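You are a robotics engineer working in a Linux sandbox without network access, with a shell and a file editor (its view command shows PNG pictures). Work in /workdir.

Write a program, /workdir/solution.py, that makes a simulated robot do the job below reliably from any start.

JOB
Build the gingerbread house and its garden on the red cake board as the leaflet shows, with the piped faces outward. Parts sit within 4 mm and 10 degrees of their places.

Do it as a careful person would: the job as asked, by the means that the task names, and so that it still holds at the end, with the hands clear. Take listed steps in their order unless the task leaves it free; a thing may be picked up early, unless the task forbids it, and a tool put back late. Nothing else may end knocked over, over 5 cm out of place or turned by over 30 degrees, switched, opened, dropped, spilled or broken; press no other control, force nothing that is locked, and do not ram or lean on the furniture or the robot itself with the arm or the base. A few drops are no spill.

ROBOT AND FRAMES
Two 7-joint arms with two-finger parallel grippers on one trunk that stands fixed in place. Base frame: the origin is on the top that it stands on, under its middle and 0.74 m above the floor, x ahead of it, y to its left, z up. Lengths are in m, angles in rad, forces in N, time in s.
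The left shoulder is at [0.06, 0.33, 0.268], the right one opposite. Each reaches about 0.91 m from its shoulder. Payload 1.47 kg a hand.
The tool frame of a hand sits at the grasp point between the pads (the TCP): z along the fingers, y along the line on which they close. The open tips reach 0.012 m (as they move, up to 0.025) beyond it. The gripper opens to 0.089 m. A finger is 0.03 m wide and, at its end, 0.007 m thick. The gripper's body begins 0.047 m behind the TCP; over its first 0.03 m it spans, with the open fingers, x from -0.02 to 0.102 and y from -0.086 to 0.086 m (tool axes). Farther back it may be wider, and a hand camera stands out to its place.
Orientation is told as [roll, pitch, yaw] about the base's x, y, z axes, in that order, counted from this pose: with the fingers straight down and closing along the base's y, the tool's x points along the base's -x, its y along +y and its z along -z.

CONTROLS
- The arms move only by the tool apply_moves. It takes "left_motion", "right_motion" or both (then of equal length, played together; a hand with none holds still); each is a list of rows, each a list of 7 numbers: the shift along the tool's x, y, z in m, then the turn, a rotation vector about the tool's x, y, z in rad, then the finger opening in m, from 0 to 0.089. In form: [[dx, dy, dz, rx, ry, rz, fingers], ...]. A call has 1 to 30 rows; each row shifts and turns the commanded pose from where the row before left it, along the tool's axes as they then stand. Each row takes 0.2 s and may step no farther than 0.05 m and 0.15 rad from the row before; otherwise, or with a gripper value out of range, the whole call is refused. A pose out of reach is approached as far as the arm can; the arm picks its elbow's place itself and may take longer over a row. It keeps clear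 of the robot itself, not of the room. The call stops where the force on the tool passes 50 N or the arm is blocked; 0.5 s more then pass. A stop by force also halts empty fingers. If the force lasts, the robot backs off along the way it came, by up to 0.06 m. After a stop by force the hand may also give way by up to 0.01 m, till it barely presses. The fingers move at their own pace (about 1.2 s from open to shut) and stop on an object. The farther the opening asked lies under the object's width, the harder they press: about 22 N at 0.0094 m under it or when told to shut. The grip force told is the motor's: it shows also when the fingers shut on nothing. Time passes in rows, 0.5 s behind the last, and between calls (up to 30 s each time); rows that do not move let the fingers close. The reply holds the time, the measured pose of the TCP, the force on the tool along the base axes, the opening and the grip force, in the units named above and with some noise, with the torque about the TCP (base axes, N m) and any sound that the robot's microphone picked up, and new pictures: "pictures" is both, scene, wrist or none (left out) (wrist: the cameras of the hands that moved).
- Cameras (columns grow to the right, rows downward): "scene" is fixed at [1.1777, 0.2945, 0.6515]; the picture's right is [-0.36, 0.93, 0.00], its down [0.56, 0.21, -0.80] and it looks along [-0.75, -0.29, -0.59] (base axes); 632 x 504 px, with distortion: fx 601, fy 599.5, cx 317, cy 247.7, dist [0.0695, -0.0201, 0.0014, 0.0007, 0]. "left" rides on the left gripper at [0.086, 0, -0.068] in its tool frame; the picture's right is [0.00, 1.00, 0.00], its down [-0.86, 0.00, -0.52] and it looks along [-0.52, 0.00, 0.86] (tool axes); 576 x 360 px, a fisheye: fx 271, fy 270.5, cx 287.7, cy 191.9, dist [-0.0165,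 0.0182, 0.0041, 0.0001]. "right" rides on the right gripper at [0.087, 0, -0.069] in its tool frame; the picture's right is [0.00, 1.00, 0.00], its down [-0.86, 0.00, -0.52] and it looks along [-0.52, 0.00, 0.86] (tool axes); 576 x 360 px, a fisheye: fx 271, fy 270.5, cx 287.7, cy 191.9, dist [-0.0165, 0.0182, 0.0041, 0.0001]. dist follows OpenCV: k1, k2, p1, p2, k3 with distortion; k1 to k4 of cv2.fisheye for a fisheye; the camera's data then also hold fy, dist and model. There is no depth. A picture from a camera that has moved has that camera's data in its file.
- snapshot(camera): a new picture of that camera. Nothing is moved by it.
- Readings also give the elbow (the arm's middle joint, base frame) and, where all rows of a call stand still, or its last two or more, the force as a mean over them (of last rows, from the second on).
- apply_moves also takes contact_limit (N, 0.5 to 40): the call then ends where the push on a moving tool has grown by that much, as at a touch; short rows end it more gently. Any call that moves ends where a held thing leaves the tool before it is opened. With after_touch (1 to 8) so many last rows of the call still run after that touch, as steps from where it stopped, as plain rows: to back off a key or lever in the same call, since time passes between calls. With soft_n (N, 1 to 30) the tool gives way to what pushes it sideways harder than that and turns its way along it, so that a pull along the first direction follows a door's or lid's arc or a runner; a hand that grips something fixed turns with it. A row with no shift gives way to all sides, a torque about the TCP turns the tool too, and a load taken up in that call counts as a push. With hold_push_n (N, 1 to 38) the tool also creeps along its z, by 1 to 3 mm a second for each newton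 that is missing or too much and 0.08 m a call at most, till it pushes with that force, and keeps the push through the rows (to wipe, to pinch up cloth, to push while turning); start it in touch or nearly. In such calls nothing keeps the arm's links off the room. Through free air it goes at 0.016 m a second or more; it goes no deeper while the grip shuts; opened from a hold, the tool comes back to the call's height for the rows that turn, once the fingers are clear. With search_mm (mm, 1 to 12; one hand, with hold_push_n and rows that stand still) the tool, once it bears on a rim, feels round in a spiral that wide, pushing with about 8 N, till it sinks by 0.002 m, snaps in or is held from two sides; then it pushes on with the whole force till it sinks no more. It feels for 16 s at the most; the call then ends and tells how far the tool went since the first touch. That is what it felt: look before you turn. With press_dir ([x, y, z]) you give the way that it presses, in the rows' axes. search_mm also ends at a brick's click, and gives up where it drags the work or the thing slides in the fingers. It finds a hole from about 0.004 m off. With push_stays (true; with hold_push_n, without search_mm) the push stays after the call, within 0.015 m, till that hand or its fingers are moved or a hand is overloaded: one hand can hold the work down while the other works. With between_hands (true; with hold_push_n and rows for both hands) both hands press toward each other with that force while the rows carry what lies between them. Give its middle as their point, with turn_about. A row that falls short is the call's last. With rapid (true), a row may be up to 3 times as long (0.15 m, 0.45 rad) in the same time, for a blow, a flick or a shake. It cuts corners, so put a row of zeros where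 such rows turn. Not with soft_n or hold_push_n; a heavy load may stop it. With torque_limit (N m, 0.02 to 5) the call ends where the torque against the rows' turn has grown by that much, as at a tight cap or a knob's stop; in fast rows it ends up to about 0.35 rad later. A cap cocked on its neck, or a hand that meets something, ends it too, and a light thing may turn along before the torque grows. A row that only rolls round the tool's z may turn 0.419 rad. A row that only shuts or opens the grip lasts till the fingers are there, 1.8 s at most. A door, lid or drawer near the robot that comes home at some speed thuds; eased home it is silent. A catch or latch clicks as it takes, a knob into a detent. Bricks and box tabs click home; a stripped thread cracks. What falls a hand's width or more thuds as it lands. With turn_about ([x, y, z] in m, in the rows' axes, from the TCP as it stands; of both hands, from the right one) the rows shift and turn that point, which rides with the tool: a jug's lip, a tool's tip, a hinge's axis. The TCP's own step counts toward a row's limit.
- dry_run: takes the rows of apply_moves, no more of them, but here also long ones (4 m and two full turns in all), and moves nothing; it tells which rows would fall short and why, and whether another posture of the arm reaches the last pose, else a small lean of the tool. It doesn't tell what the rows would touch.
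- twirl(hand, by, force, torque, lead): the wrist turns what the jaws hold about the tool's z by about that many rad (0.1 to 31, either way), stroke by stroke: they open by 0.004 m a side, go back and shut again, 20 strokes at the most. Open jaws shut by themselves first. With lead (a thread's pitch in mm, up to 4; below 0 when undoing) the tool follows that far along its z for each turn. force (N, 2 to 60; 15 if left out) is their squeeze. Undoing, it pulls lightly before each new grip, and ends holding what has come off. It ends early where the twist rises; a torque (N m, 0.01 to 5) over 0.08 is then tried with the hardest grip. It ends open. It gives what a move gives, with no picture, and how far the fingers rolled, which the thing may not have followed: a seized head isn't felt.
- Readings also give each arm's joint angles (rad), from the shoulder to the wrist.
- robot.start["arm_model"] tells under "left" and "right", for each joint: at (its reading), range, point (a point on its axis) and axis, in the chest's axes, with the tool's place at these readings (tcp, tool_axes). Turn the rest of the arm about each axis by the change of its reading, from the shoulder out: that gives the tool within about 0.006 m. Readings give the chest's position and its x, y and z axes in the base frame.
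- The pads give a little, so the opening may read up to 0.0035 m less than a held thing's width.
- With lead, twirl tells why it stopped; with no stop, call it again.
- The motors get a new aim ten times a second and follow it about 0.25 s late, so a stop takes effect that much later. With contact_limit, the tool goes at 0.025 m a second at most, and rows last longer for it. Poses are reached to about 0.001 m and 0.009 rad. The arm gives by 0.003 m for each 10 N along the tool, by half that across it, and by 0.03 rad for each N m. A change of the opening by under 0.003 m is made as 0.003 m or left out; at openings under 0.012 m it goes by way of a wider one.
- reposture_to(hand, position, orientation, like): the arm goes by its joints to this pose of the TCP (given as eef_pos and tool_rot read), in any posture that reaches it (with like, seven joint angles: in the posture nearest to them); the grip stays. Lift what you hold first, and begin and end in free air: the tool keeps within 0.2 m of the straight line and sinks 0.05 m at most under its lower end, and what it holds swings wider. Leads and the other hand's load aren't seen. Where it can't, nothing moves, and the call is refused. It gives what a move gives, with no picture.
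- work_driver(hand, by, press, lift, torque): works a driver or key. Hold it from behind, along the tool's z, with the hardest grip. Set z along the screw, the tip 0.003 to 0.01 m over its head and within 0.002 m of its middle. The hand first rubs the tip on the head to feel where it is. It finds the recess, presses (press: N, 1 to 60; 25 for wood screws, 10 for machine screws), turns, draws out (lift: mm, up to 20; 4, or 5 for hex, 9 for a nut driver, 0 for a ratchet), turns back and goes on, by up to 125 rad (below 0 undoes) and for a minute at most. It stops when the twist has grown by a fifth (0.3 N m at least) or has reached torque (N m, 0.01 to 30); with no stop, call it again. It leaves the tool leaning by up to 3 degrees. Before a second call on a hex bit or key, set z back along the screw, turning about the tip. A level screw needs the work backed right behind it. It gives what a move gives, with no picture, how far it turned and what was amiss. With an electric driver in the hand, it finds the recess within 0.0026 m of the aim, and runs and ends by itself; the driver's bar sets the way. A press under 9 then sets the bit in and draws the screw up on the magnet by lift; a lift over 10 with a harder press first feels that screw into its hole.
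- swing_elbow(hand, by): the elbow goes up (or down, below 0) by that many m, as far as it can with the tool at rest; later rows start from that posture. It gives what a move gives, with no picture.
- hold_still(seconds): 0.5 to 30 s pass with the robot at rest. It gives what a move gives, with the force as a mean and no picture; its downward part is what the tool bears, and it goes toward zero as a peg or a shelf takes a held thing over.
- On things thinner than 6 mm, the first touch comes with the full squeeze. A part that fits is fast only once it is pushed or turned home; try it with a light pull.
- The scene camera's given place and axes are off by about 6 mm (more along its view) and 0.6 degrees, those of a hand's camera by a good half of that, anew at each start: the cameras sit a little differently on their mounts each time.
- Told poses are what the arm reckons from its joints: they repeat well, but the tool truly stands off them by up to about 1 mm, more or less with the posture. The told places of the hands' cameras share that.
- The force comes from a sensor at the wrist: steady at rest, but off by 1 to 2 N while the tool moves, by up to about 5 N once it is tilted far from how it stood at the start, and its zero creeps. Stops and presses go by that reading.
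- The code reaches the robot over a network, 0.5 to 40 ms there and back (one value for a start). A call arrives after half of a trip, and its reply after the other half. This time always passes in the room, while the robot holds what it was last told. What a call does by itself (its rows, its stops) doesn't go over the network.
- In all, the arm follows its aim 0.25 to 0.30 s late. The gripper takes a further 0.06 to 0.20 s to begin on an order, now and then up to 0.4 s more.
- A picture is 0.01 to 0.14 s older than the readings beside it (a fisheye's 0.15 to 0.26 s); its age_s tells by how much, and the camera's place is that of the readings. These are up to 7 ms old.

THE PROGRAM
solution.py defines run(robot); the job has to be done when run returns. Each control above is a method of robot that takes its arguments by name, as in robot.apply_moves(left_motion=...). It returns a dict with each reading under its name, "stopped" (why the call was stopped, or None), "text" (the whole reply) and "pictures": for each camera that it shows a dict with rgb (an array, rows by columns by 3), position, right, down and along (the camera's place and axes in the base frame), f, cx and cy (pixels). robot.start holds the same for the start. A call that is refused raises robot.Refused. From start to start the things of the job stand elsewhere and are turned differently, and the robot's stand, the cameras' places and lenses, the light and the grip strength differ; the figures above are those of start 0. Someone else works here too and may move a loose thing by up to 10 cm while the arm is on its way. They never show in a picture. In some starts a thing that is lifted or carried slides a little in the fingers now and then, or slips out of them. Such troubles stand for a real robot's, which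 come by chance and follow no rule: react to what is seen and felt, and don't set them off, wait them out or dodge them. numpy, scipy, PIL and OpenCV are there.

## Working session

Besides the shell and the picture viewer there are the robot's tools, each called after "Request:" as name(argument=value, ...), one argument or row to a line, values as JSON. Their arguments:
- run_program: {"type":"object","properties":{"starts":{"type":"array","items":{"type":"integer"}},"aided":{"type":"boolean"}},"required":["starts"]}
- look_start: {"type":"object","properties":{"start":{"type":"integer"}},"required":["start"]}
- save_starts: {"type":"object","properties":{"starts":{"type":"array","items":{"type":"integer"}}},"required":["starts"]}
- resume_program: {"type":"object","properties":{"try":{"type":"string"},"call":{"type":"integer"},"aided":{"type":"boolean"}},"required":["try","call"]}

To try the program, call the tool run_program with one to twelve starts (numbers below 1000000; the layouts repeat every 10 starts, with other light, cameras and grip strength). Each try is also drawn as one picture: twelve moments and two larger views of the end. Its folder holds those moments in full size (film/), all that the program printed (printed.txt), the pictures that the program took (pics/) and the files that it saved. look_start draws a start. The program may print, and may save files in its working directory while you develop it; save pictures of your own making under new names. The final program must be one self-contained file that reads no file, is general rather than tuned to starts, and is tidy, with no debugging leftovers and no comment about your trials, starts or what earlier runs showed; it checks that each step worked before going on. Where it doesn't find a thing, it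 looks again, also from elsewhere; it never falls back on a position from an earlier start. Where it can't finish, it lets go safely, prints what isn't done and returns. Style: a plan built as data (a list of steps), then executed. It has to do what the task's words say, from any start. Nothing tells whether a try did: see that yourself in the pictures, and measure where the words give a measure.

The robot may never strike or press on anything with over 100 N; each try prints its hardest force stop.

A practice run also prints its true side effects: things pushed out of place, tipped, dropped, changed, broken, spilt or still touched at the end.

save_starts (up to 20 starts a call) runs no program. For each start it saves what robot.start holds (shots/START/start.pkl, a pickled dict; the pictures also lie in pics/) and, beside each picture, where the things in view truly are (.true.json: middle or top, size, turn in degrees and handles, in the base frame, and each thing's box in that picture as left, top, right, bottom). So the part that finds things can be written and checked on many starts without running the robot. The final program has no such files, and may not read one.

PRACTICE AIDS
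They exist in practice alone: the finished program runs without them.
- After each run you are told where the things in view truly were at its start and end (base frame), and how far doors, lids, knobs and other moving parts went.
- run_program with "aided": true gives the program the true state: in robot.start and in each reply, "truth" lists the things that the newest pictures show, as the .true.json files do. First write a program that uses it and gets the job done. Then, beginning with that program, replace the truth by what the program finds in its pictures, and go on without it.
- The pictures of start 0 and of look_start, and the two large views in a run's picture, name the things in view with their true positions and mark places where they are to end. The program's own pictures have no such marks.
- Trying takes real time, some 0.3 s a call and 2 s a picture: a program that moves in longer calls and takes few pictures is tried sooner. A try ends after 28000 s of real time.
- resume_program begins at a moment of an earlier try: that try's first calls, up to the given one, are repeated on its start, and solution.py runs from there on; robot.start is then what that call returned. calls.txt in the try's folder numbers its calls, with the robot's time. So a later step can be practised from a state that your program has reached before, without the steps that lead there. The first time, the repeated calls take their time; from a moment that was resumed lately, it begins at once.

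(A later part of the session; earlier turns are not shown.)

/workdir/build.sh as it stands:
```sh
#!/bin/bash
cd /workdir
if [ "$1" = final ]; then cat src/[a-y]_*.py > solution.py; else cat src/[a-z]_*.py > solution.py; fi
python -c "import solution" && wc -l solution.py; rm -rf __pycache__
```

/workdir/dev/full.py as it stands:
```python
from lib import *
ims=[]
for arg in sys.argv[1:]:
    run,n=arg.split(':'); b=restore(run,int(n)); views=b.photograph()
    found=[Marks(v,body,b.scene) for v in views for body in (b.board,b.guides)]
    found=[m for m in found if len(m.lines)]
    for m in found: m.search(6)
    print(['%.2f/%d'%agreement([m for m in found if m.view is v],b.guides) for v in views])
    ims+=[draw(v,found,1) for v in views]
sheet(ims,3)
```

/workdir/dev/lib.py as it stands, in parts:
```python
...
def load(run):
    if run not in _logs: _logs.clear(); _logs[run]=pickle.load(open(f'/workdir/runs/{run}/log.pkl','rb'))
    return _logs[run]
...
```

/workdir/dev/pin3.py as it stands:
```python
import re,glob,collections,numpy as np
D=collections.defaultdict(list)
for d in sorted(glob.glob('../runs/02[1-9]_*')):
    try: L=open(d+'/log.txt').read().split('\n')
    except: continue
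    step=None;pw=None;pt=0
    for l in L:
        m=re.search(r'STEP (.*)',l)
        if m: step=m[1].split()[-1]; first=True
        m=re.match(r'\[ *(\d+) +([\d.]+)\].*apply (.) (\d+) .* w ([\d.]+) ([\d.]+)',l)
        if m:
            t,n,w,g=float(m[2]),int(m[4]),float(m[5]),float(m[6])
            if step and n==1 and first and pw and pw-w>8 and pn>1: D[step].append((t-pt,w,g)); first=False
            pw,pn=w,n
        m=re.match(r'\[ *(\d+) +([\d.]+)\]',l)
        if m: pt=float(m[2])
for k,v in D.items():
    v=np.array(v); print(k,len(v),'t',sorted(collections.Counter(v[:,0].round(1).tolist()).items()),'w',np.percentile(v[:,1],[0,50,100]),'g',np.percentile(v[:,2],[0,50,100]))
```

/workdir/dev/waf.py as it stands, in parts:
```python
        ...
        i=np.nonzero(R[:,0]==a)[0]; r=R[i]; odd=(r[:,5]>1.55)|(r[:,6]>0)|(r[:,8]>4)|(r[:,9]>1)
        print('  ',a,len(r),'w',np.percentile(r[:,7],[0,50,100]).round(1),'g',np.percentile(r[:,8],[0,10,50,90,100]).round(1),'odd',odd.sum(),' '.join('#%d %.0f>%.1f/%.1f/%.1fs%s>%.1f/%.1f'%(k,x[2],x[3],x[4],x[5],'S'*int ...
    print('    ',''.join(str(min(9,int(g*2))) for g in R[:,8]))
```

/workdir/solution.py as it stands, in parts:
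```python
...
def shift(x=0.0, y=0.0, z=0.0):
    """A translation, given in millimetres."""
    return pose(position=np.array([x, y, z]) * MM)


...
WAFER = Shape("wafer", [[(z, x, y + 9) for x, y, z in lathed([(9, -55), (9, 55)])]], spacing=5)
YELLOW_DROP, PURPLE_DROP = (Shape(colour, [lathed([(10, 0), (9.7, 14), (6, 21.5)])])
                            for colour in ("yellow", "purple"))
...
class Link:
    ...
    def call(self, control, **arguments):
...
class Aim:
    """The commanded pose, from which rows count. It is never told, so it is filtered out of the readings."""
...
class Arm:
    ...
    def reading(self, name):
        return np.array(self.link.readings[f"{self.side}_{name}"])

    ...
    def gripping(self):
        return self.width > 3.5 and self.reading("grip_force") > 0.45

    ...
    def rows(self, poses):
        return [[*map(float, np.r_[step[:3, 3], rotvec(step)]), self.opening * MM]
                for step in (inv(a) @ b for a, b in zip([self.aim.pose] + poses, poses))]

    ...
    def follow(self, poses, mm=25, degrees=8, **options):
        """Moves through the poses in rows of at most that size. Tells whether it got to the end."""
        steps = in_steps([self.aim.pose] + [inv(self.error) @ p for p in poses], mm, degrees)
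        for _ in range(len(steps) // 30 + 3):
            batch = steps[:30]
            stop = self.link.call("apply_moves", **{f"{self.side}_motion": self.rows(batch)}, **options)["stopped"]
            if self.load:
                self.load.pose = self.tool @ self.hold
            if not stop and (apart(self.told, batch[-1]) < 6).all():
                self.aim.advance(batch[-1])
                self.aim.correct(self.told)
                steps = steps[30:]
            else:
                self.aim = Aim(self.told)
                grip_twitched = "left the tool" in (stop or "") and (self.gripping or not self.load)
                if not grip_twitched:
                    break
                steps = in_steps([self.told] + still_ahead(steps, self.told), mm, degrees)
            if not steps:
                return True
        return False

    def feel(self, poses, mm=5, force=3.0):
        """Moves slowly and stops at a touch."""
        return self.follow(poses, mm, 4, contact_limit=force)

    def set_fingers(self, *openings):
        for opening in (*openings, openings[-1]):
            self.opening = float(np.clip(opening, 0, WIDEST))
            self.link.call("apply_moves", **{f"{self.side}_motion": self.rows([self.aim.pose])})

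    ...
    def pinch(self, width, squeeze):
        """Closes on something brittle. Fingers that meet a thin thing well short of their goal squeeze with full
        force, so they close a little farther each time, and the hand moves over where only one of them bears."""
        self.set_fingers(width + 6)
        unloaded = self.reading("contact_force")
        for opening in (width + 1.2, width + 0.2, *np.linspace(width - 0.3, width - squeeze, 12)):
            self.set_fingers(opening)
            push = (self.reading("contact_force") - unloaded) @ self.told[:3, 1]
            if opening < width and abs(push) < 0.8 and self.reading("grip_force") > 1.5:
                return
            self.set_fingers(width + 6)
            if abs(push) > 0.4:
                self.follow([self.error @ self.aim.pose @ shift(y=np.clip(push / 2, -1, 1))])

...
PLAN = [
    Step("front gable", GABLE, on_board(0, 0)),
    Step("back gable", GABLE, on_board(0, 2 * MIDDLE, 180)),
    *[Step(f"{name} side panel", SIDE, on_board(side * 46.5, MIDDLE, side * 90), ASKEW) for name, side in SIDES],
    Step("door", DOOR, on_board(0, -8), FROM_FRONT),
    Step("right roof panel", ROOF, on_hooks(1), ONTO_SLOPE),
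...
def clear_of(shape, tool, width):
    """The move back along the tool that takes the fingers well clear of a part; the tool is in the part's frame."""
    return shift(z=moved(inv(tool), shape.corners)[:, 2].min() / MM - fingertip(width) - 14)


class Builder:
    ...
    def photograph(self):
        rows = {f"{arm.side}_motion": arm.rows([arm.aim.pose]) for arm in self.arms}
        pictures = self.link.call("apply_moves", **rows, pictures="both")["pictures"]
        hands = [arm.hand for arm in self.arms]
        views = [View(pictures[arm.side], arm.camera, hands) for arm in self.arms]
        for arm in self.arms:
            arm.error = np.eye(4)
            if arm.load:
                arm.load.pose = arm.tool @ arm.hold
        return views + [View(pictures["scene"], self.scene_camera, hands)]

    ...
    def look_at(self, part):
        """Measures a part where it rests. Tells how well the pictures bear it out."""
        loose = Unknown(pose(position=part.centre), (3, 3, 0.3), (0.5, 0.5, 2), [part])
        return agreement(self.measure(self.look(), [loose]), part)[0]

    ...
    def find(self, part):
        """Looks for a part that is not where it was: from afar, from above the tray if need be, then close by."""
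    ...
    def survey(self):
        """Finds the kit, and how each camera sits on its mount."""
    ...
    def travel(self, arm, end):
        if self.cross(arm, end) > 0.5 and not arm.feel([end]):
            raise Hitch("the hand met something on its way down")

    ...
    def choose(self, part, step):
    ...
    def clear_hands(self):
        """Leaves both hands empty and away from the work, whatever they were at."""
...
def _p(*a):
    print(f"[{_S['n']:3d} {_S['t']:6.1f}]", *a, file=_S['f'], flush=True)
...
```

```bash
cd /workdir/dev; python3 - <<'E'
import pickle,glob,numpy as np,re
for d in sorted(glob.glob('../runs/019_*')):
    try: res,free=pickle.load(open(d+'/res.pkl','rb'))
    except: continue
    print(d)
    for r in res: print('  ',r,' '.join('%.0f>%.0f/%.1f'%(x[-2][1],x[-1][1],x[-2][2]) for x in res[r][:12]),'| free',[(x[-2][0],x[-1][0]) for x in free[r][:2]])
E
grep RES ../runs/016_start0/log.txt | cut -c13-; sed -i 's/^for k,v in D.items():/for k in ("drop","door","fence","ridge"): print(k,"short",sorted(g for t,w,g in D[k] if t<1.55)[::3],"long",sorted((g) for t,w,g in D[k] if t>1.55))\nfor k,v in []:/' pin3.py; python3 pin3.py
```

```text
../runs/019_start0
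   (12.5, 9.3, 6.1) 18>18/1.4 3>3/1.3 18>18/1.3 0>0/1.3 0>0/1.4 0>0/1.3 0>0/1.3 0>0/1.3 0>0/1.3 0>0/1.3 3>3/1.3 2>2/1.4 | free [(6.0, 6.0), (6.0, 6.0)]
   (12.9, 9.7, 6.5) 0>0/1.3 1>1/1.3 0>0/1.3 0>0/1.3 0>0/1.4 0>0/1.4 0>0/1.3 0>0/1.4 0>0/1.3 2>2/1.4 0>0/1.4 2>3/1.3 | free [(6.0, 6.0), (5.5, 5.5)]
   (10.2, 6.4) 15>15/1.3 2>3/1.3 2>2/1.5 0>0/1.3 0>0/1.6 0>0/1.6 0>0/1.2 0>0/1.4 0>0/1.4 0>0/1.4 2>1/1.4 0>0/1.4 | free [(6.4, 6.4), (7.1, 7.1)]
   (13, 10, 4) 5>5/1.2 6>5/1.0 22>13/1.0 0>0/1.0 0>0/0.9 0>0/0.9 0>0/1.2 0>0/1.0 0>0/0.9 6>6/1.0 6>6/1.0 6>5/0.9 | free [(3.7, 3.7), (4.4, 4.4)]
   (12, 4) 7>7/1.0 7>7/1.2 0>0/1.0 0>0/1.2 0>0/1.2 0>0/0.9 0>0/1.0 0>0/1.3 0>0/1.0 7>7/0.9 8>7/0.9 7>7/1.0 | free [(3.7, 3.7), (3.2, 3.2)]
   (6.4,) 3>3/1.1 4>3/1.2 0>0/1.1 0>0/1.2 0>0/1.2 0>0/1.2 0>0/1.1 0>0/1.2 0>0/1.2 0>0/1.2 0>0/1.2 0>0/1.2 | free [(5.3, 5.3), (6.4, 6.4)]
   (5,) 19>19/1.2 19>19/1.0 0>0/1.2 0>0/1.0 0>0/1.2 0>0/1.2 0>0/1.2 0>0/1.2 0>0/1.2 4>4/1.1 5>5/1.1 4>5/1.1 | free [(4.8, 4.8), (5.3, 5.3)]
   (12.5, -5.5) 4>4/1.4 4>5/1.4 0>0/1.2 0>0/1.2 0>0/1.2 0>0/1.1 0>0/1.2 0>0/1.2 0>0/1.4 2>3/1.2 3>3/1.1 3>3/1.2 | free [(5.5, 5.5), (6.4, 6.4)]
   (-5,) 3>3/1.2 2>3/1.4 0>0/1.4 0>0/1.4 0>0/1.4 0>0/1.4 0>0/1.4 0>0/1.4 0>0/1.4 2>3/1.4 18>18/1.4 19>19/1.6 | free [(5.5, 5.5), (4.8, 4.8)]
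   (10, -5.5) 3>2/1.4 4>4/1.5 0>0/1.4 0>0/1.1 0>0/1.6 0>0/1.6 0>0/1.5 0>0/1.3 0>0/1.4 4>3/1.6 3>3/1.4 18>18/1.8 | free [(5.3, 5.3), (5.3, 5.3)]
   (10, 5.5) 4>3/1.2 4>5/1.4 0>0/1.2 0>0/1.3 0>0/1.1 0>0/1.0 0>0/0.9 0>0/1.2 0>0/1.2 3>3/1.3 4>5/1.2 5>4/1.2 | free [(4.8, 4.8), (5.3, 5.3)]
   (9, -5.9) 9>18/1.0 4>5/1.6 0>0/1.6 0>0/1.5 0>0/1.5 0>0/1.6 0>0/1.5 0>0/1.5 0>0/1.6 4>4/1.5 18>18/1.6 18>18/1.5 | free [(6.0, 6.0), (6.9, 6.9)]
 RES (14, 10.5, 4) 6 4 4 4 4 3 19 4 3 3
 RES (14, 11, 5) 18 4 4 4 4 18 18 4 2 3
 RES (14, 6.4, 3.3) 1>19 0>19 0>18 0>18 0>7 2>18 2>18 0>18 0>19 0>6
 RES (14, 6.1, 3.0) 1>19 1>19 1>19 1>19 1>19 2>18 2>19 2>7 1>18 1>18
 RES (12.2, 6.1) 1 1 2 1 2 2 2 0 1 2
 RES (16, 6.1) 2 0 0 0 0 2 2 2 3 3
 RES (20, 6.2) 0 1 0 1 1 3 0 2 0 0
 RES (12.5, 9.3, 6.1) 0 0 1 2 1 2 1 2 1 0
 RES (12.5, 9.3, 6.1, 3.0) 2>19 2>19 1>18 0>18 2>19 3>19 1>18 2>8* 0>18 0>8
 RES (13, 9.8, 6.6, 3.5) 2>19 1>19 2>19 1>19 0>7 2>18 2>19 1>18 1>19 0>7
 RES (15, 12, 4) 5 5 5 5 4 5 5 5 4 4
 RES (13, 10, 4) 4 4 4 4 4 4 4 4 4 4
drop short [4.6, 4.8, 5.0, 5.2, 5.5, 5.6, 5.8, 5.9, 5.9, 6.0, 6.1, 6.3, 6.4, 6.5, 6.6, 6.8, 7.0, 7.0, 7.1, 7.2, 7.5, 7.5, 7.7, 8.1, 10.0] long [5.8, 6.3, 6.5, 6.5, 6.6, 6.7, 6.7, 7.5, 7.5, 7.7, 7.8, 7.8, 7.9, 7.9, 7.9, 8.0, 8.1, 8.1, 8.2, 8.3, 8.3, 8.3, 8.3, 8.3, 8.4, 8.4, 8.5, 9.7, 10.0, 10.6, 11.3]
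door short [9.0, 11.3, 12.2, 12.9, 15.8] long [12.5, 12.6, 12.9, 13.1, 13.1, 13.2, 13.2, 13.2, 13.5, 13.6, 13.6, 15.6, 15.9, 16.0, 16.2, 16.8]
fence short [4.0, 4.2, 4.4, 4.6, 4.6, 4.8, 4.9, 5.0, 5.0, 5.1, 5.2, 5.2, 5.4, 5.5, 5.6, 5.9] long [5.4, 5.4, 5.6, 5.7, 6.5, 6.6]
ridge short [0.0, 1.4, 1.7, 1.9, 2.0, 2.2, 2.3, 2.4, 2.9] long [1.2, 2.5, 2.7, 5.0]
```

```bash
cd /workdir; ./build.sh; cat >> solution.py <<'E'

def _run(robot):
    import os
    b = Builder(robot); b.survey()
    rng = np.random.default_rng(int.from_bytes(os.urandom(4), 'big'))
    res = []
    def order(arm, o):
        arm.opening = float(o); t = b.link.readings['time_s']
        rep = b.link.call("apply_moves", **{f"{arm.side}_motion": arm.rows([arm.aim.pose])})
        if rep['stopped']: arm.aim = Aim(arm.told)
        return (round(arm.width, 1), float(arm.reading('grip_force')), round(rep['time_s'] - t, 1), bool(rep['stopped']))
    step = next(s for s in PLAN if s.shape is WAFER)
    part = b.parts[1]
    move = b.choose(part, step); arm = move.arm
    above = move.pick @ clear_of(part.shape, move.pick, 18)
    arm.opening = 32
    b.travel(arm, part.pose @ above)
    P = part.pose @ move.pick
    for ask in (16.8, 16.8, 16.4, 16.4, 16, 16, 15.6, 15.6):
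        arm.follow([shift(z=12) @ P], 5); order(arm, ask); out = []
        f0 = np.mean([(order(arm, ask), arm.reading('contact_force')[2])[1] for _ in range(3)])
        for z in (8, 7, 6, 5, 4, 3, 2, 1, 0, -1, -2):
            arm.follow([shift(z=z) @ P], 5); out.append('%.1f/%.1f' % (arm.reading('contact_force')[2] - f0, arm.reading('grip_force')))
        arm.follow([shift(z=15) @ P], 5)
        g = [order(arm, ask) for _ in range(3)]
        arm.follow([P], 5); order(arm, 28)
        _p('RES', ask, ' '.join(out), '|', [x[:2] for x in g])
    arm.follow([part.pose @ above], 6)
    step = next(s for s in PLAN if s.shape is YELLOW_DROP)
    part = b.parts[3]
    move = b.choose(part, step); arm = move.arm
    above = move.pick @ clear_of(part.shape, move.pick, 18)
    arm.opening = 34
    b.travel(arm, part.pose @ above)
    if b.look_at(part) < .5:
        b.clear_hands(); b.find(part); move = b.choose(part, step); arm = move.arm
        above = move.pick @ clear_of(part.shape, move.pick, 18); arm.opening = 34; b.travel(arm, part.pose @ above); b.look_at(part)
    arm.feel([part.pose @ above, part.pose @ move.pick])
    for k in range(330):
        ask = rng.choice([18.4, 17.9, 17.2, 16.5, 16.5]); start = ask + 3.3 + 14 * rng.uniform() ** 1.7
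        p = order(arm, start); r = order(arm, ask)
        res.append((ask, start, p[0], *r))
    arm.set_fingers(32); arm.follow([part.pose @ above], 6)
    pickle.dump(res, open('res.pkl', 'wb'))
E
```

```text
1465 solution.py
```

Request:
run_program(
  starts=[65,37,44],
  aided=true,
)

```text
start 65: the program ran to its end; ended at 1002 s after 877 calls; force stops 0; side effects: wg ridge broken; picture: runs/027_start65/film.png
truly, at the start (base frame, m): red cake board middle [0.444, 0.07, 0.02], turned 43.0 degrees; gingerbread gable middle [0.201, -0.014, 0.058], turned 43.0 degrees; gingerbread gable middle [0.544, 0.307, 0.058], turned 43.0 degrees; gingerbread roof panel middle [0.245, -0.061, 0.043], turned 43.0 degrees; gingerbread roof panel middle [0.588, 0.26, 0.043], turned 43.0 degrees; gingerbread side panel middle [0.311, -0.088, 0.036], turned 43.0 degrees; gingerbread side panel middle [0.611, 0.192, 0.036], turned 43.0 degrees; chocolate door middle [0.168, -0.133, 0.033], turned 43.0 degrees; forked tree biscuit middle [0.238, -0.157, 0.043], turned 43.0 degrees; pointed tree biscuit middle [0.29, -0.197, 0.052], turned 43.0 degrees; gingerbread fence middle [0.359, -0.132, 0.026], turned 43.0 degrees; forked tree biscuit middle [0.684, 0.26, 0.043], turned 43.0 degrees; pointed tree biscuit middle [0.721, 0.206, 0.052], turned 43.0 degrees; gingerbread fence middle [0.651, 0.141, 0.026], turned 43.0 degrees; wafer roll middle [0.557, -0.05, 0.019], turned -47.0 degrees; yellow fruit drop middle [0.411, -0.173, 0.021], turned 43.0 degrees
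truly, at the end (base frame, m): red cake board middle [0.444, 0.07, 0.02], turned 43.0 degrees; gingerbread gable middle [0.201, -0.014, 0.058], turned 43.0 degrees; gingerbread gable middle [0.544, 0.307, 0.058], turned 43.0 degrees; gingerbread roof panel middle [0.245, -0.061, 0.043], turned 43.0 degrees; gingerbread roof panel middle [0.588, 0.26, 0.043], turned 43.0 degrees; gingerbread side panel middle [0.311, -0.088, 0.036], turned 43.0 degrees; gingerbread side panel middle [0.611, 0.192, 0.036], turned 43.0 degrees; chocolate door middle [0.168, -0.133, 0.033], turned 43.0 degrees; forked tree biscuit middle [0.238, -0.157, 0.043], turned 43.0 degrees; pointed tree biscuit middle [0.29, -0.197, 0.052], turned 43.0 degrees; gingerbread fence middle [0.359, -0.132, 0.026], turned 43.0 degrees; forked tree biscuit middle [0.684, 0.26, 0.043], turned 43.0 degrees; pointed tree biscuit middle [0.721, 0.206, 0.052], turned 43.0 degrees; gingerbread fence middle [0.651, 0.141, 0.026], turned 43.0 degrees; wafer roll middle [0.559, -0.05, 0.019], turned -47.0 degrees; yellow fruit drop middle [0.411, -0.177, 0.021], turned 43.0 degrees
real 1070 cpu 17

start 37: the program ran to its end; ended at 992 s after 876 calls; force stops 0; side effects: none; picture: runs/027_start37/film.png
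truly, at the start (base frame, m): red cake board middle [0.391, 0.023, 0.02], turned 43.0 degrees; gingerbread gable middle [0.148, -0.06, 0.058], turned 43.0 degrees; gingerbread gable middle [0.491, 0.26, 0.058], turned 43.0 degrees; gingerbread roof panel middle [0.192, -0.108, 0.043], turned 43.0 degrees; gingerbread roof panel middle [0.536, 0.213, 0.043], turned 43.0 degrees; gingerbread side panel middle [0.259, -0.135, 0.036], turned 43.0 degrees; gingerbread side panel middle [0.558, 0.145, 0.036], turned 43.0 degrees; chocolate door middle [0.115, -0.179, 0.033], turned 43.0 degrees; forked tree biscuit middle [0.185, -0.203, 0.043], turned 43.0 degrees; pointed tree biscuit middle [0.237, -0.244, 0.052], turned 43.0 degrees; gingerbread fence middle [0.307, -0.179, 0.026], turned 43.0 degrees; forked tree biscuit middle [0.631, 0.213, 0.043], turned 43.0 degrees; pointed tree biscuit middle [0.668, 0.159, 0.052], turned 43.0 degrees; gingerbread fence middle [0.599, 0.094, 0.026], turned 43.0 degrees; wafer roll middle [0.504, -0.097, 0.019], turned -47.0 degrees; yellow fruit drop middle [0.358, -0.22, 0.021], turned 43.0 degrees
truly, at the end (base frame, m): red cake board middle [0.391, 0.023, 0.02], turned 43.0 degrees; gingerbread gable middle [0.148, -0.06, 0.058], turned 43.0 degrees; gingerbread gable middle [0.491, 0.26, 0.058], turned 43.0 degrees; gingerbread roof panel middle [0.192, -0.108, 0.043], turned 43.0 degrees; gingerbread roof panel middle [0.536, 0.213, 0.043], turned 43.0 degrees; gingerbread side panel middle [0.259, -0.135, 0.036], turned 43.0 degrees; gingerbread side panel middle [0.558, 0.145, 0.036], turned 43.0 degrees; chocolate door middle [0.115, -0.179, 0.033], turned 43.0 degrees; forked tree biscuit middle [0.185, -0.203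, 0.043], turned 43.0 degrees; pointed tree biscuit middle [0.237, -0.244, 0.052], turned 43.0 degrees; gingerbread fence middle [0.307, -0.179, 0.026], turned 43.0 degrees; forked tree biscuit middle [0.631, 0.213, 0.043], turned 43.0 degrees; pointed tree biscuit middle [0.668, 0.159, 0.052], turned 43.0 degrees; gingerbread fence middle [0.599, 0.094, 0.026], turned 43.0 degrees; wafer roll middle [0.503, -0.099, 0.019], turned -47.0 degrees; yellow fruit drop middle [0.358, -0.221, 0.021], turned 43.0 degrees
real 1056 cpu 17

start 44: the program ran to its end; ended at 1030 s after 876 calls; force stops 0; side effects: wg ridge broken; picture: runs/027_start44/film.png
truly, at the start (base frame, m): red cake board middle [0.462, 0.085, 0.02], turned 45.0 degrees; gingerbread gable middle [0.222, -0.007, 0.058], turned 45.0 degrees; gingerbread gable middle [0.553, 0.326, 0.058], turned 45.0 degrees; gingerbread roof panel middle [0.268, -0.053, 0.043], turned 45.0 degrees; gingerbread roof panel middle [0.599, 0.28, 0.043], turned 45.0 degrees; gingerbread side panel middle [0.335, -0.077, 0.036], turned 45.0 degrees; gingerbread side panel middle [0.624, 0.213, 0.036], turned 45.0 degrees; chocolate door middle [0.193, -0.127, 0.033], turned 45.0 degrees; forked tree biscuit middle [0.264, -0.148, 0.043], turned 45.0 degrees; pointed tree biscuit middle [0.317, -0.187, 0.052], turned 45.0 degrees; gingerbread fence middle [0.384, -0.12, 0.026], turned 45.0 degrees; forked tree biscuit middle [0.695, 0.284, 0.043], turned 45.0 degrees; pointed tree biscuit middle [0.734, 0.231, 0.052], turned 45.0 degrees; gingerbread fence middle [0.667, 0.164, 0.026], turned 45.0 degrees; wafer roll middle [0.579, -0.031, 0.019], turned -45.0 degrees; yellow fruit drop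 middle [0.437, -0.159, 0.021], turned 45.0 degrees
truly, at the end (base frame, m): red cake board middle [0.462, 0.085, 0.02], turned 45.0 degrees; gingerbread gable middle [0.222, -0.007, 0.058], turned 45.0 degrees; gingerbread gable middle [0.553, 0.326, 0.058], turned 45.0 degrees; gingerbread roof panel middle [0.268, -0.053, 0.043], turned 45.0 degrees; gingerbread roof panel middle [0.599, 0.28, 0.043], turned 45.0 degrees; gingerbread side panel middle [0.335, -0.077, 0.036], turned 45.0 degrees; gingerbread side panel middle [0.624, 0.213, 0.036], turned 45.0 degrees; chocolate door middle [0.193, -0.127, 0.033], turned 45.0 degrees; forked tree biscuit middle [0.264, -0.148, 0.043], turned 45.0 degrees; pointed tree biscuit middle [0.317, -0.187, 0.052], turned 45.0 degrees; gingerbread fence middle [0.384, -0.12, 0.026], turned 45.0 degrees; forked tree biscuit middle [0.695, 0.284, 0.043], turned 45.0 degrees; pointed tree biscuit middle [0.734, 0.231, 0.052], turned 45.0 degrees; gingerbread fence middle [0.667, 0.164, 0.026], turned 45.0 degrees; wafer roll middle [0.579, -0.033, 0.019], turned -45.0 degrees; yellow fruit drop middle [0.438, -0.159, 0.021], turned 45.0 degrees
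real 1063 cpu 17
```

```bash
cd /workdir/dev; for r in ../runs/027_*; do grep RES $r/log.txt | cut -c18-; echo; done; python3 - <<'E'
import pickle,glob,numpy as np
R=np.vstack([np.array(pickle.load(open(d+'/res.pkl','rb')),float) for d in sorted(glob.glob('../runs/027_*'))])
tr=R[:,1]-R[:,0]; E=[3.3,3.7,4.2,5,6,7,8,10,12,14,18]
print(E)
for a in sorted(set(R[:,0])):
    print(a,' '.join('%d/%d'%((R[m,5]>1.42).sum(),m.sum()) for m in [(R[:,0]==a)&(tr>=x)&(tr<y) for x,y in zip(E,E[1:])]),'w',np.median(R[R[:,0]==a,3]),'g',np.percentile(R[R[:,0]==a,4],[0,50,100]), 'stops',R[R[:,0]==a,6].sum())
E
```

```text
16.8 0.4/0.0 0.2/0.0 -0.0/0.0 0.8/0.2 0.4/0.5 1.0/0.4 1.7/1.0 1.4/0.5 1.0/0.1 1.1/0.6 0.9/0.7 | [(17.1, 0.6), (17.1, 0.8), (16.8, 1.3)]
16.8 0.6/0.0 0.5/0.1 0.6/0.0 1.5/0.7 1.5/0.4 1.6/0.8 2.0/0.6 1.1/0.1 1.3/0.1 1.5/0.3 1.8/0.6 | [(17.1, 0.9), (17.1, 1.3), (17.1, 0.2)]
16.4 -0.1/0.1 0.1/0.1 1.1/0.0 0.2/0.3 0.8/0.2 2.4/0.9 3.4/1.8 3.8/1.8 1.9/1.6 0.7/1.1 1.6/1.3 | [(16.8, 1.4), (16.8, 1.4), (16.8, 1.2)]
16.4 0.1/0.1 0.6/0.1 0.5/0.2 1.3/0.6 1.0/0.2 1.0/0.7 1.0/0.5 0.5/0.9 0.4/0.8 0.9/1.1 0.9/1.0 | [(16.8, 1.0), (17.1, 1.2), (16.8, 0.9)]
16 -0.0/0.0 0.5/0.2 1.0/0.3 1.9/0.8 1.7/0.4 2.9/1.2 3.6/1.5 3.8/1.8 2.3/1.9 1.6/1.0 1.6/0.9 | [(16.4, 1.2), (16.4, 0.8), (16.4, 1.1)]
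16 0.4/0.2 0.9/0.4 0.4/0.7 0.7/0.0 1.7/0.7 2.5/0.5 2.2/1.2 0.1/13.2 0.4/0.2 0.9/0.8 0.5/0.7 | [(16.4, 0.8), (16.4, 0.5), (16.4, 0.9)]
15.6 0.5/0.1 0.2/0.1 0.4/0.1 0.6/0.5 1.1/0.4 2.6/0.7 1.3/1.2 1.3/0.7 0.5/1.1 1.3/1.0 1.3/1.0 | [(16.1, 1.1), (16.1, 1.1), (16.1, 0.0)]
15.6 0.6/0.0 0.7/0.0 0.8/0.0 1.3/0.1 1.0/0.5 1.8/0.7 1.6/0.6 1.3/0.8 1.8/0.7 1.7/0.7 1.5/0.7 | [(16.1, 1.0), (16.1, 0.6), (16.1, 0.2)]

16.8 -0.0/0.2 0.1/0.1 0.4/0.4 0.6/0.1 1.3/0.2 1.7/0.8 2.4/1.3 1.4/1.1 0.5/0.6 1.3/0.8 1.7/0.9 | [(16.8, 1.7), (16.8, 0.4), (16.8, 0.6)]
16.8 0.1/0.1 0.1/0.2 0.3/0.5 0.9/0.0 1.1/0.4 1.4/0.5 1.7/1.0 0.9/1.5 1.1/1.8 1.2/0.5 1.5/1.0 | [(17.1, 0.7), (17.1, 1.0), (17.1, 0.6)]
16.4 0.2/0.1 0.2/0.0 0.6/0.1 1.3/0.2 2.5/0.3 2.2/0.7 3.3/1.3 3.0/1.8 2.0/1.5 1.9/0.8 1.5/1.4 | [(16.8, 1.1), (16.8, 1.1), (16.8, 0.6)]
16.4 -0.1/0.1 0.3/0.1 1.2/0.4 0.5/0.5 0.9/0.0 1.3/0.9 2.0/0.9 1.1/0.8 1.1/0.5 0.8/0.9 0.9/0.6 | [(16.8, 0.5), (16.8, 0.4), (16.8, 0.6)]
16 0.2/0.1 0.6/0.4 1.2/0.6 1.4/0.1 2.1/0.6 3.3/1.0 3.7/1.2 3.9/1.4 5.1/2.2 2.6/2.0 1.8/1.5 | [(16.5, 0.8), (16.5, 0.8), (16.5, 0.9)]
16 -0.2/0.1 0.1/0.0 0.4/0.3 1.0/0.2 0.9/0.7 2.1/0.2 1.4/13.8 -0.2/0.2 -0.2/0.2 -0.2/0.0 0.0/0.0 | [(15.7, 0.0), (15.7, 0.1), (15.7, 0.0)]
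15.6 0.2/0.1 0.4/0.0 0.3/0.0 0.4/0.1 0.3/0.0 0.2/0.0 0.2/0.0 0.4/0.0 0.2/0.1 0.3/0.1 0.1/0.1 | [(15.7, 0.1), (15.7, 0.1), (15.7, 0.1)]
15.6 0.0/0.1 0.0/0.1 0.0/0.1 0.0/0.0 -0.1/0.2 0.0/0.1 -0.2/0.0 -0.2/0.1 0.0/0.0 -0.2/0.1 -0.4/0.0 | [(15.7, 0.0), (15.7, 0.0), (15.7, 0.1)]

16.8 -0.0/0.2 0.3/0.1 0.5/0.5 0.7/0.1 1.2/0.2 1.8/0.8 0.7/0.5 0.5/1.0 0.6/0.4 0.4/0.7 0.6/0.3 | [(17.3, 1.0), (17.3, 1.0), (17.3, 0.8)]
16.8 0.1/0.1 0.5/0.1 0.8/0.3 1.1/0.0 1.0/0.7 1.3/0.6 0.6/0.7 0.4/0.9 0.5/0.4 1.3/0.7 0.1/0.4 | [(17.3, 1.2), (17.3, 0.7), (17.3, 0.8)]
16.4 0.2/0.1 0.2/0.2 1.1/0.1 1.3/0.7 1.7/0.6 2.2/0.7 1.5/0.9 1.6/0.9 1.1/0.5 0.6/0.3 1.2/1.2 | [(16.8, 0.9), (16.8, 0.8), (16.8, 0.8)]
16.4 0.6/0.0 1.3/0.7 0.4/0.3 1.1/0.5 1.6/0.2 0.8/1.0 1.6/1.0 1.1/0.8 1.5/0.2 1.3/0.6 1.0/0.0 | [(16.8, 0.5), (16.8, 0.5), (16.8, 0.1)]
16 0.3/0.2 0.9/0.1 1.9/0.5 2.1/0.3 2.3/0.7 3.2/0.8 4.8/1.9 2.9/1.5 2.0/1.4 1.5/1.1 1.9/1.3 | [(16.5, 0.7), (16.5, 1.1), (16.5, 1.2)]
16 0.5/0.1 1.5/0.6 0.8/0.4 1.2/0.4 1.6/1.2 1.9/1.3 1.5/0.9 1.6/1.3 1.4/1.3 1.1/1.1 0.5/1.4 | [(16.8, 1.4), (16.8, 0.8), (16.8, 0.8)]
15.6 0.9/0.7 1.7/0.5 1.4/0.2 2.0/1.1 3.3/0.9 3.8/1.0 4.9/1.8 4.8/1.9 3.6/3.9 5.3/3.8 5.2/4.0 | [(15.2, 3.8), (15.2, 3.6), (15.2, 4.3)]
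15.6 1.2/0.2 0.6/0.1 1.4/0.5 1.9/0.6 3.2/0.8 0.1/0.0 0.1/15.2 0.1/0.1 0.2/0.0 0.2/0.1 0.2/0.1 | [(15.2, 0.0), (15.2, 0.1), (15.2, 0.1)]

[3.3, 3.7, 4.2, 5, 6, 7, 8, 10, 12, 14, 18]
16.5 0/37 1/28 0/35 0/37 0/33 3/25 8/47 14/43 20/38 24/60 w 19.2 g [ 6.   8.1 11.2] stops 0.0
17.2 0/22 0/20 0/18 0/18 0/20 2/11 3/23 2/19 4/20 7/28 w 19.2 g [4.5 5.8 8.1] stops 0.0
17.9 8/27 6/18 3/14 3/18 3/12 3/16 6/28 9/27 7/22 11/33 w 19.2 g [ 2.1  3.6 11.2] stops 0.0
18.4 0/27 0/12 0/14 0/18 0/18 1/17 0/20 1/18 0/18 0/31 w 19.2 g [0.1 1.6 3.9] stops 0.0
```

```bash
cd /workdir; for r in runs/027_*; do grep -B5 -A2 -m1 -E ' w [0-9.]+ 1[3-5]\.[0-9]' $r/log.txt | sed 's/ q \[[^]]*\]//; s/  */ /g; s/apply //' | cut -c1-130; echo; done;  grep -B6 -A1 -m1 -E ' w 15.2 3.9' runs/027_start44/log.txt | sed 's/ q \[[^]]*\]//; s/  */ /g; s/apply //' | cut -c1-130; cd dev;  python3 - <<'E'
import pickle,glob,numpy as np
for d in sorted(glob.glob('../runs/027_*')):
    R=np.array(pickle.load(open(d+'/res.pkl','rb')),float); tr=R[:,1]-R[:,0]
    for a in (18.4,17.9):
        r=R[R[:,0]==a]; l=r[:,5]>1.42
        print(a,len(r),'short w',np.unique(r[~l,3]),'g',np.percentile(r[~l,4],[0,10,50,90,100]).round(1),'long',' '.join('%.1f/%.0f/%.1f'%tuple(x[3:6]) for x in r[l][:12]),l.sum())
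E
```

```text
[149 186.6] r 1 [ -0.3 -164.7 45.9] F [-0.1 -0.3 -0.1] w 16.4 0.7 
[150 187.4] r 1 [ -0.3 -164.9 45.8] F [-0.1 -0.1 0.2] w 16.4 0.0 
[151 188.2] r 1 [ 0. -164.8 44.9] F [0.6 0.9 1.2] w 16.4 0.7 
[152 188.9] r 1 [ -0.2 -165.2 43.8] F [-0.2 0.4 2. ] w 16.4 0.5 
[153 189.7] r 1 [ -0.4 -164.7 43.1] F [-0.3 0.4 1.7] w 16.8 1.2 
[154 191.2] r 1 [ -0.6 -164.8 40.9] F [-0.6 -0.5 -0.4] w 14.3 13.2 
[155 191.9] r 1 [ 0.1 -165.3 39.5] F [-0.6 0.5 0.1] w 16.8 0.2 stopped in row 1 (right hand): the held thing left the tool; the co
[156 192.9] r 1 [ -0.3 -165. 40.2] F [-0.8 -0.7 -0.1] w 16.4 0.2 

[148 181.7] r 1 [ -0.2 -165.3 47.9] F [-0.1 0.1 0.2] w 16.5 0.0 
[149 182.4] r 1 [ -0.1 -164.8 45.6] F [-0.1 0.4 0.5] w 16.5 0.3 
[150 183.2] r 1 [ -0.3 -165.1 45. ] F [-0.1 0.2 1.1] w 16.8 0.2 
[151 183.9] r 1 [ -0.2 -165. 44.5] F [0.1 0.5 1. ] w 16.8 0.7 
[152 184.7] r 1 [ 0. -164.8 43.8] F [-0.3 0.1 2.2] w 16.8 0.2 
[153 186.2] r 1 [ 0.2 -164.9 42.3] F [-0.7 0.3 1.5] w 14.5 13.8 
[154 186.8] r 1 [ -0. -164.9 40.7] F [ 0.1 -0.1 0.2] w 25.5 0.0 stopped in row 1 (right hand): the held thing left the tool; the c
[155 188.1] r 1 [ 0. -164.8 41.9] F [-0.1 0.1 -0.1] w 15.7 0.2 

[193 220.7] r 1 [ -0.2 -164.8 46.4] F [0.2 0.6 0.4] w 16.0 0.1 
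[194 221.4] r 1 [ -0.3 -165.1 45.9] F [0.4 1.3 1.2] w 16.0 0.5 
[195 222.2] r 1 [ -0.2 -164.8 45.4] F [0.2 1.2 1.7] w 16.0 0.6 
[196 222.9] r 1 [ -0.2 -165.1 44.6] F [-0.6 0.7 3. ] w 16.5 0.8 
[197 224.3] r 1 [ -0.8 -165.7 43.5] F [ 0.3 0.2 -0.1] w 15.5 0.0 
[198 225.6] r 1 [ -0.2 -164.8 41.8] F [ 0.2 0.2 -0.1] w 11.5 15.2 
[199 226.1] r 1 [ -0.4 -164.6 40.3] F [-0.1 -0. 0.1] w 16.5 0.6 stopped in row 1 (right hand): the held thing left the tool; the c
[200 226.9] r 1 [ -0.4 -164.9 41.5] F [-0.2 0.3 -0.1] w 15.2 0.1 

18.4 63 short w [19.2] g [0.5 0.8 1.8 3.  3.7] long  0
17.9 66 short w [19.2] g [ 2.2  2.7  3.2  3.7 10.7] long 19.2/3/1.6 19.2/3/1.9 19.2/3/1.7 19.2/3/1.8 4
18.4 68 short w [19.1] g [0.4 0.6 1.3 2.2 2.7] long 19.1/2/1.5 1
17.9 75 short w [19.1] g [2.1 2.3 2.9 8.1 8.4] long 19.1/4/1.6 19.1/4/1.9 19.1/5/1.9 19.1/4/1.6 19.1/5/1.9 19.1/4/1.6 19.1/4/1.7 19.1/4/1.9 19.1/4/1.5 19.1/5/1.9 19.1/4/1.7 19.1/4/1.9 32
18.4 62 short w [19.2] g [0.1 1.1 1.8 3.3 3.9] long 19.2/2/1.6 1
17.9 74 short w [19.2] g [ 2.9  3.2  3.6 10.8 11.2] long 19.2/5/2.1 19.2/6/1.6 19.2/6/2.1 19.2/6/1.7 19.2/6/1.7 19.2/6/1.7 19.2/6/1.6 19.2/6/1.6 19.2/6/1.9 19.2/5/1.9 19.2/6/1.6 19.2/6/1.9 23
```

```bash
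cd /workdir; grep -E "^\[190 " runs/025_start61/log.txt | cut -c1-160; for r in runs/02[1-5]_*; do [ -f $r/log.txt ] && grep -E "apply l" $r/log.txt | sed 's/.*q \[ *//; s/\].*//' | awk '{if($2>m)m=$2}END{printf "%s ", m}'; done; echo; grep -l "leant" runs/*/log.txt; cd dev; python3 full.py 025_start61:191 025_start61:189
```

```text
[190  394.7]       apply l 13  [ 384.  -233.9  137.7] q [ 0.3  1.  -0.   1.   0.1  0.5  0.1] F [-0.1 -0.1 -0.1] w 88.3 0.0 stopped in row 13 (left hand): the ar
0.9 0.9 1. 0.9 0.8 1. 1. 0.8 0.8 0.9 0.9 0.9 0.5 0.9 0.9 1. 0.9 0.9 1. 0.9 0.8 0.9 1. 1. 0.8 0.9 0.6 0.6 0.9 0.8 
runs/010_start7/log.txt
runs/011_start0/log.txt
runs/011_start5/log.txt
runs/014_start2/log.txt
runs/020_start37/log.txt
runs/021_start35/log.txt
runs/022_start34/log.txt
runs/022_start40/log.txt
runs/022_start44/log.txt
runs/023_start45/log.txt
runs/024_start50/log.txt
runs/024_start54/log.txt
runs/025_start60/log.txt
runs/025_start61/log.txt
['0.00/0', '0.88/491', '0.87/166']
['0.78/504', '0.85/492', '0.94/607']
```

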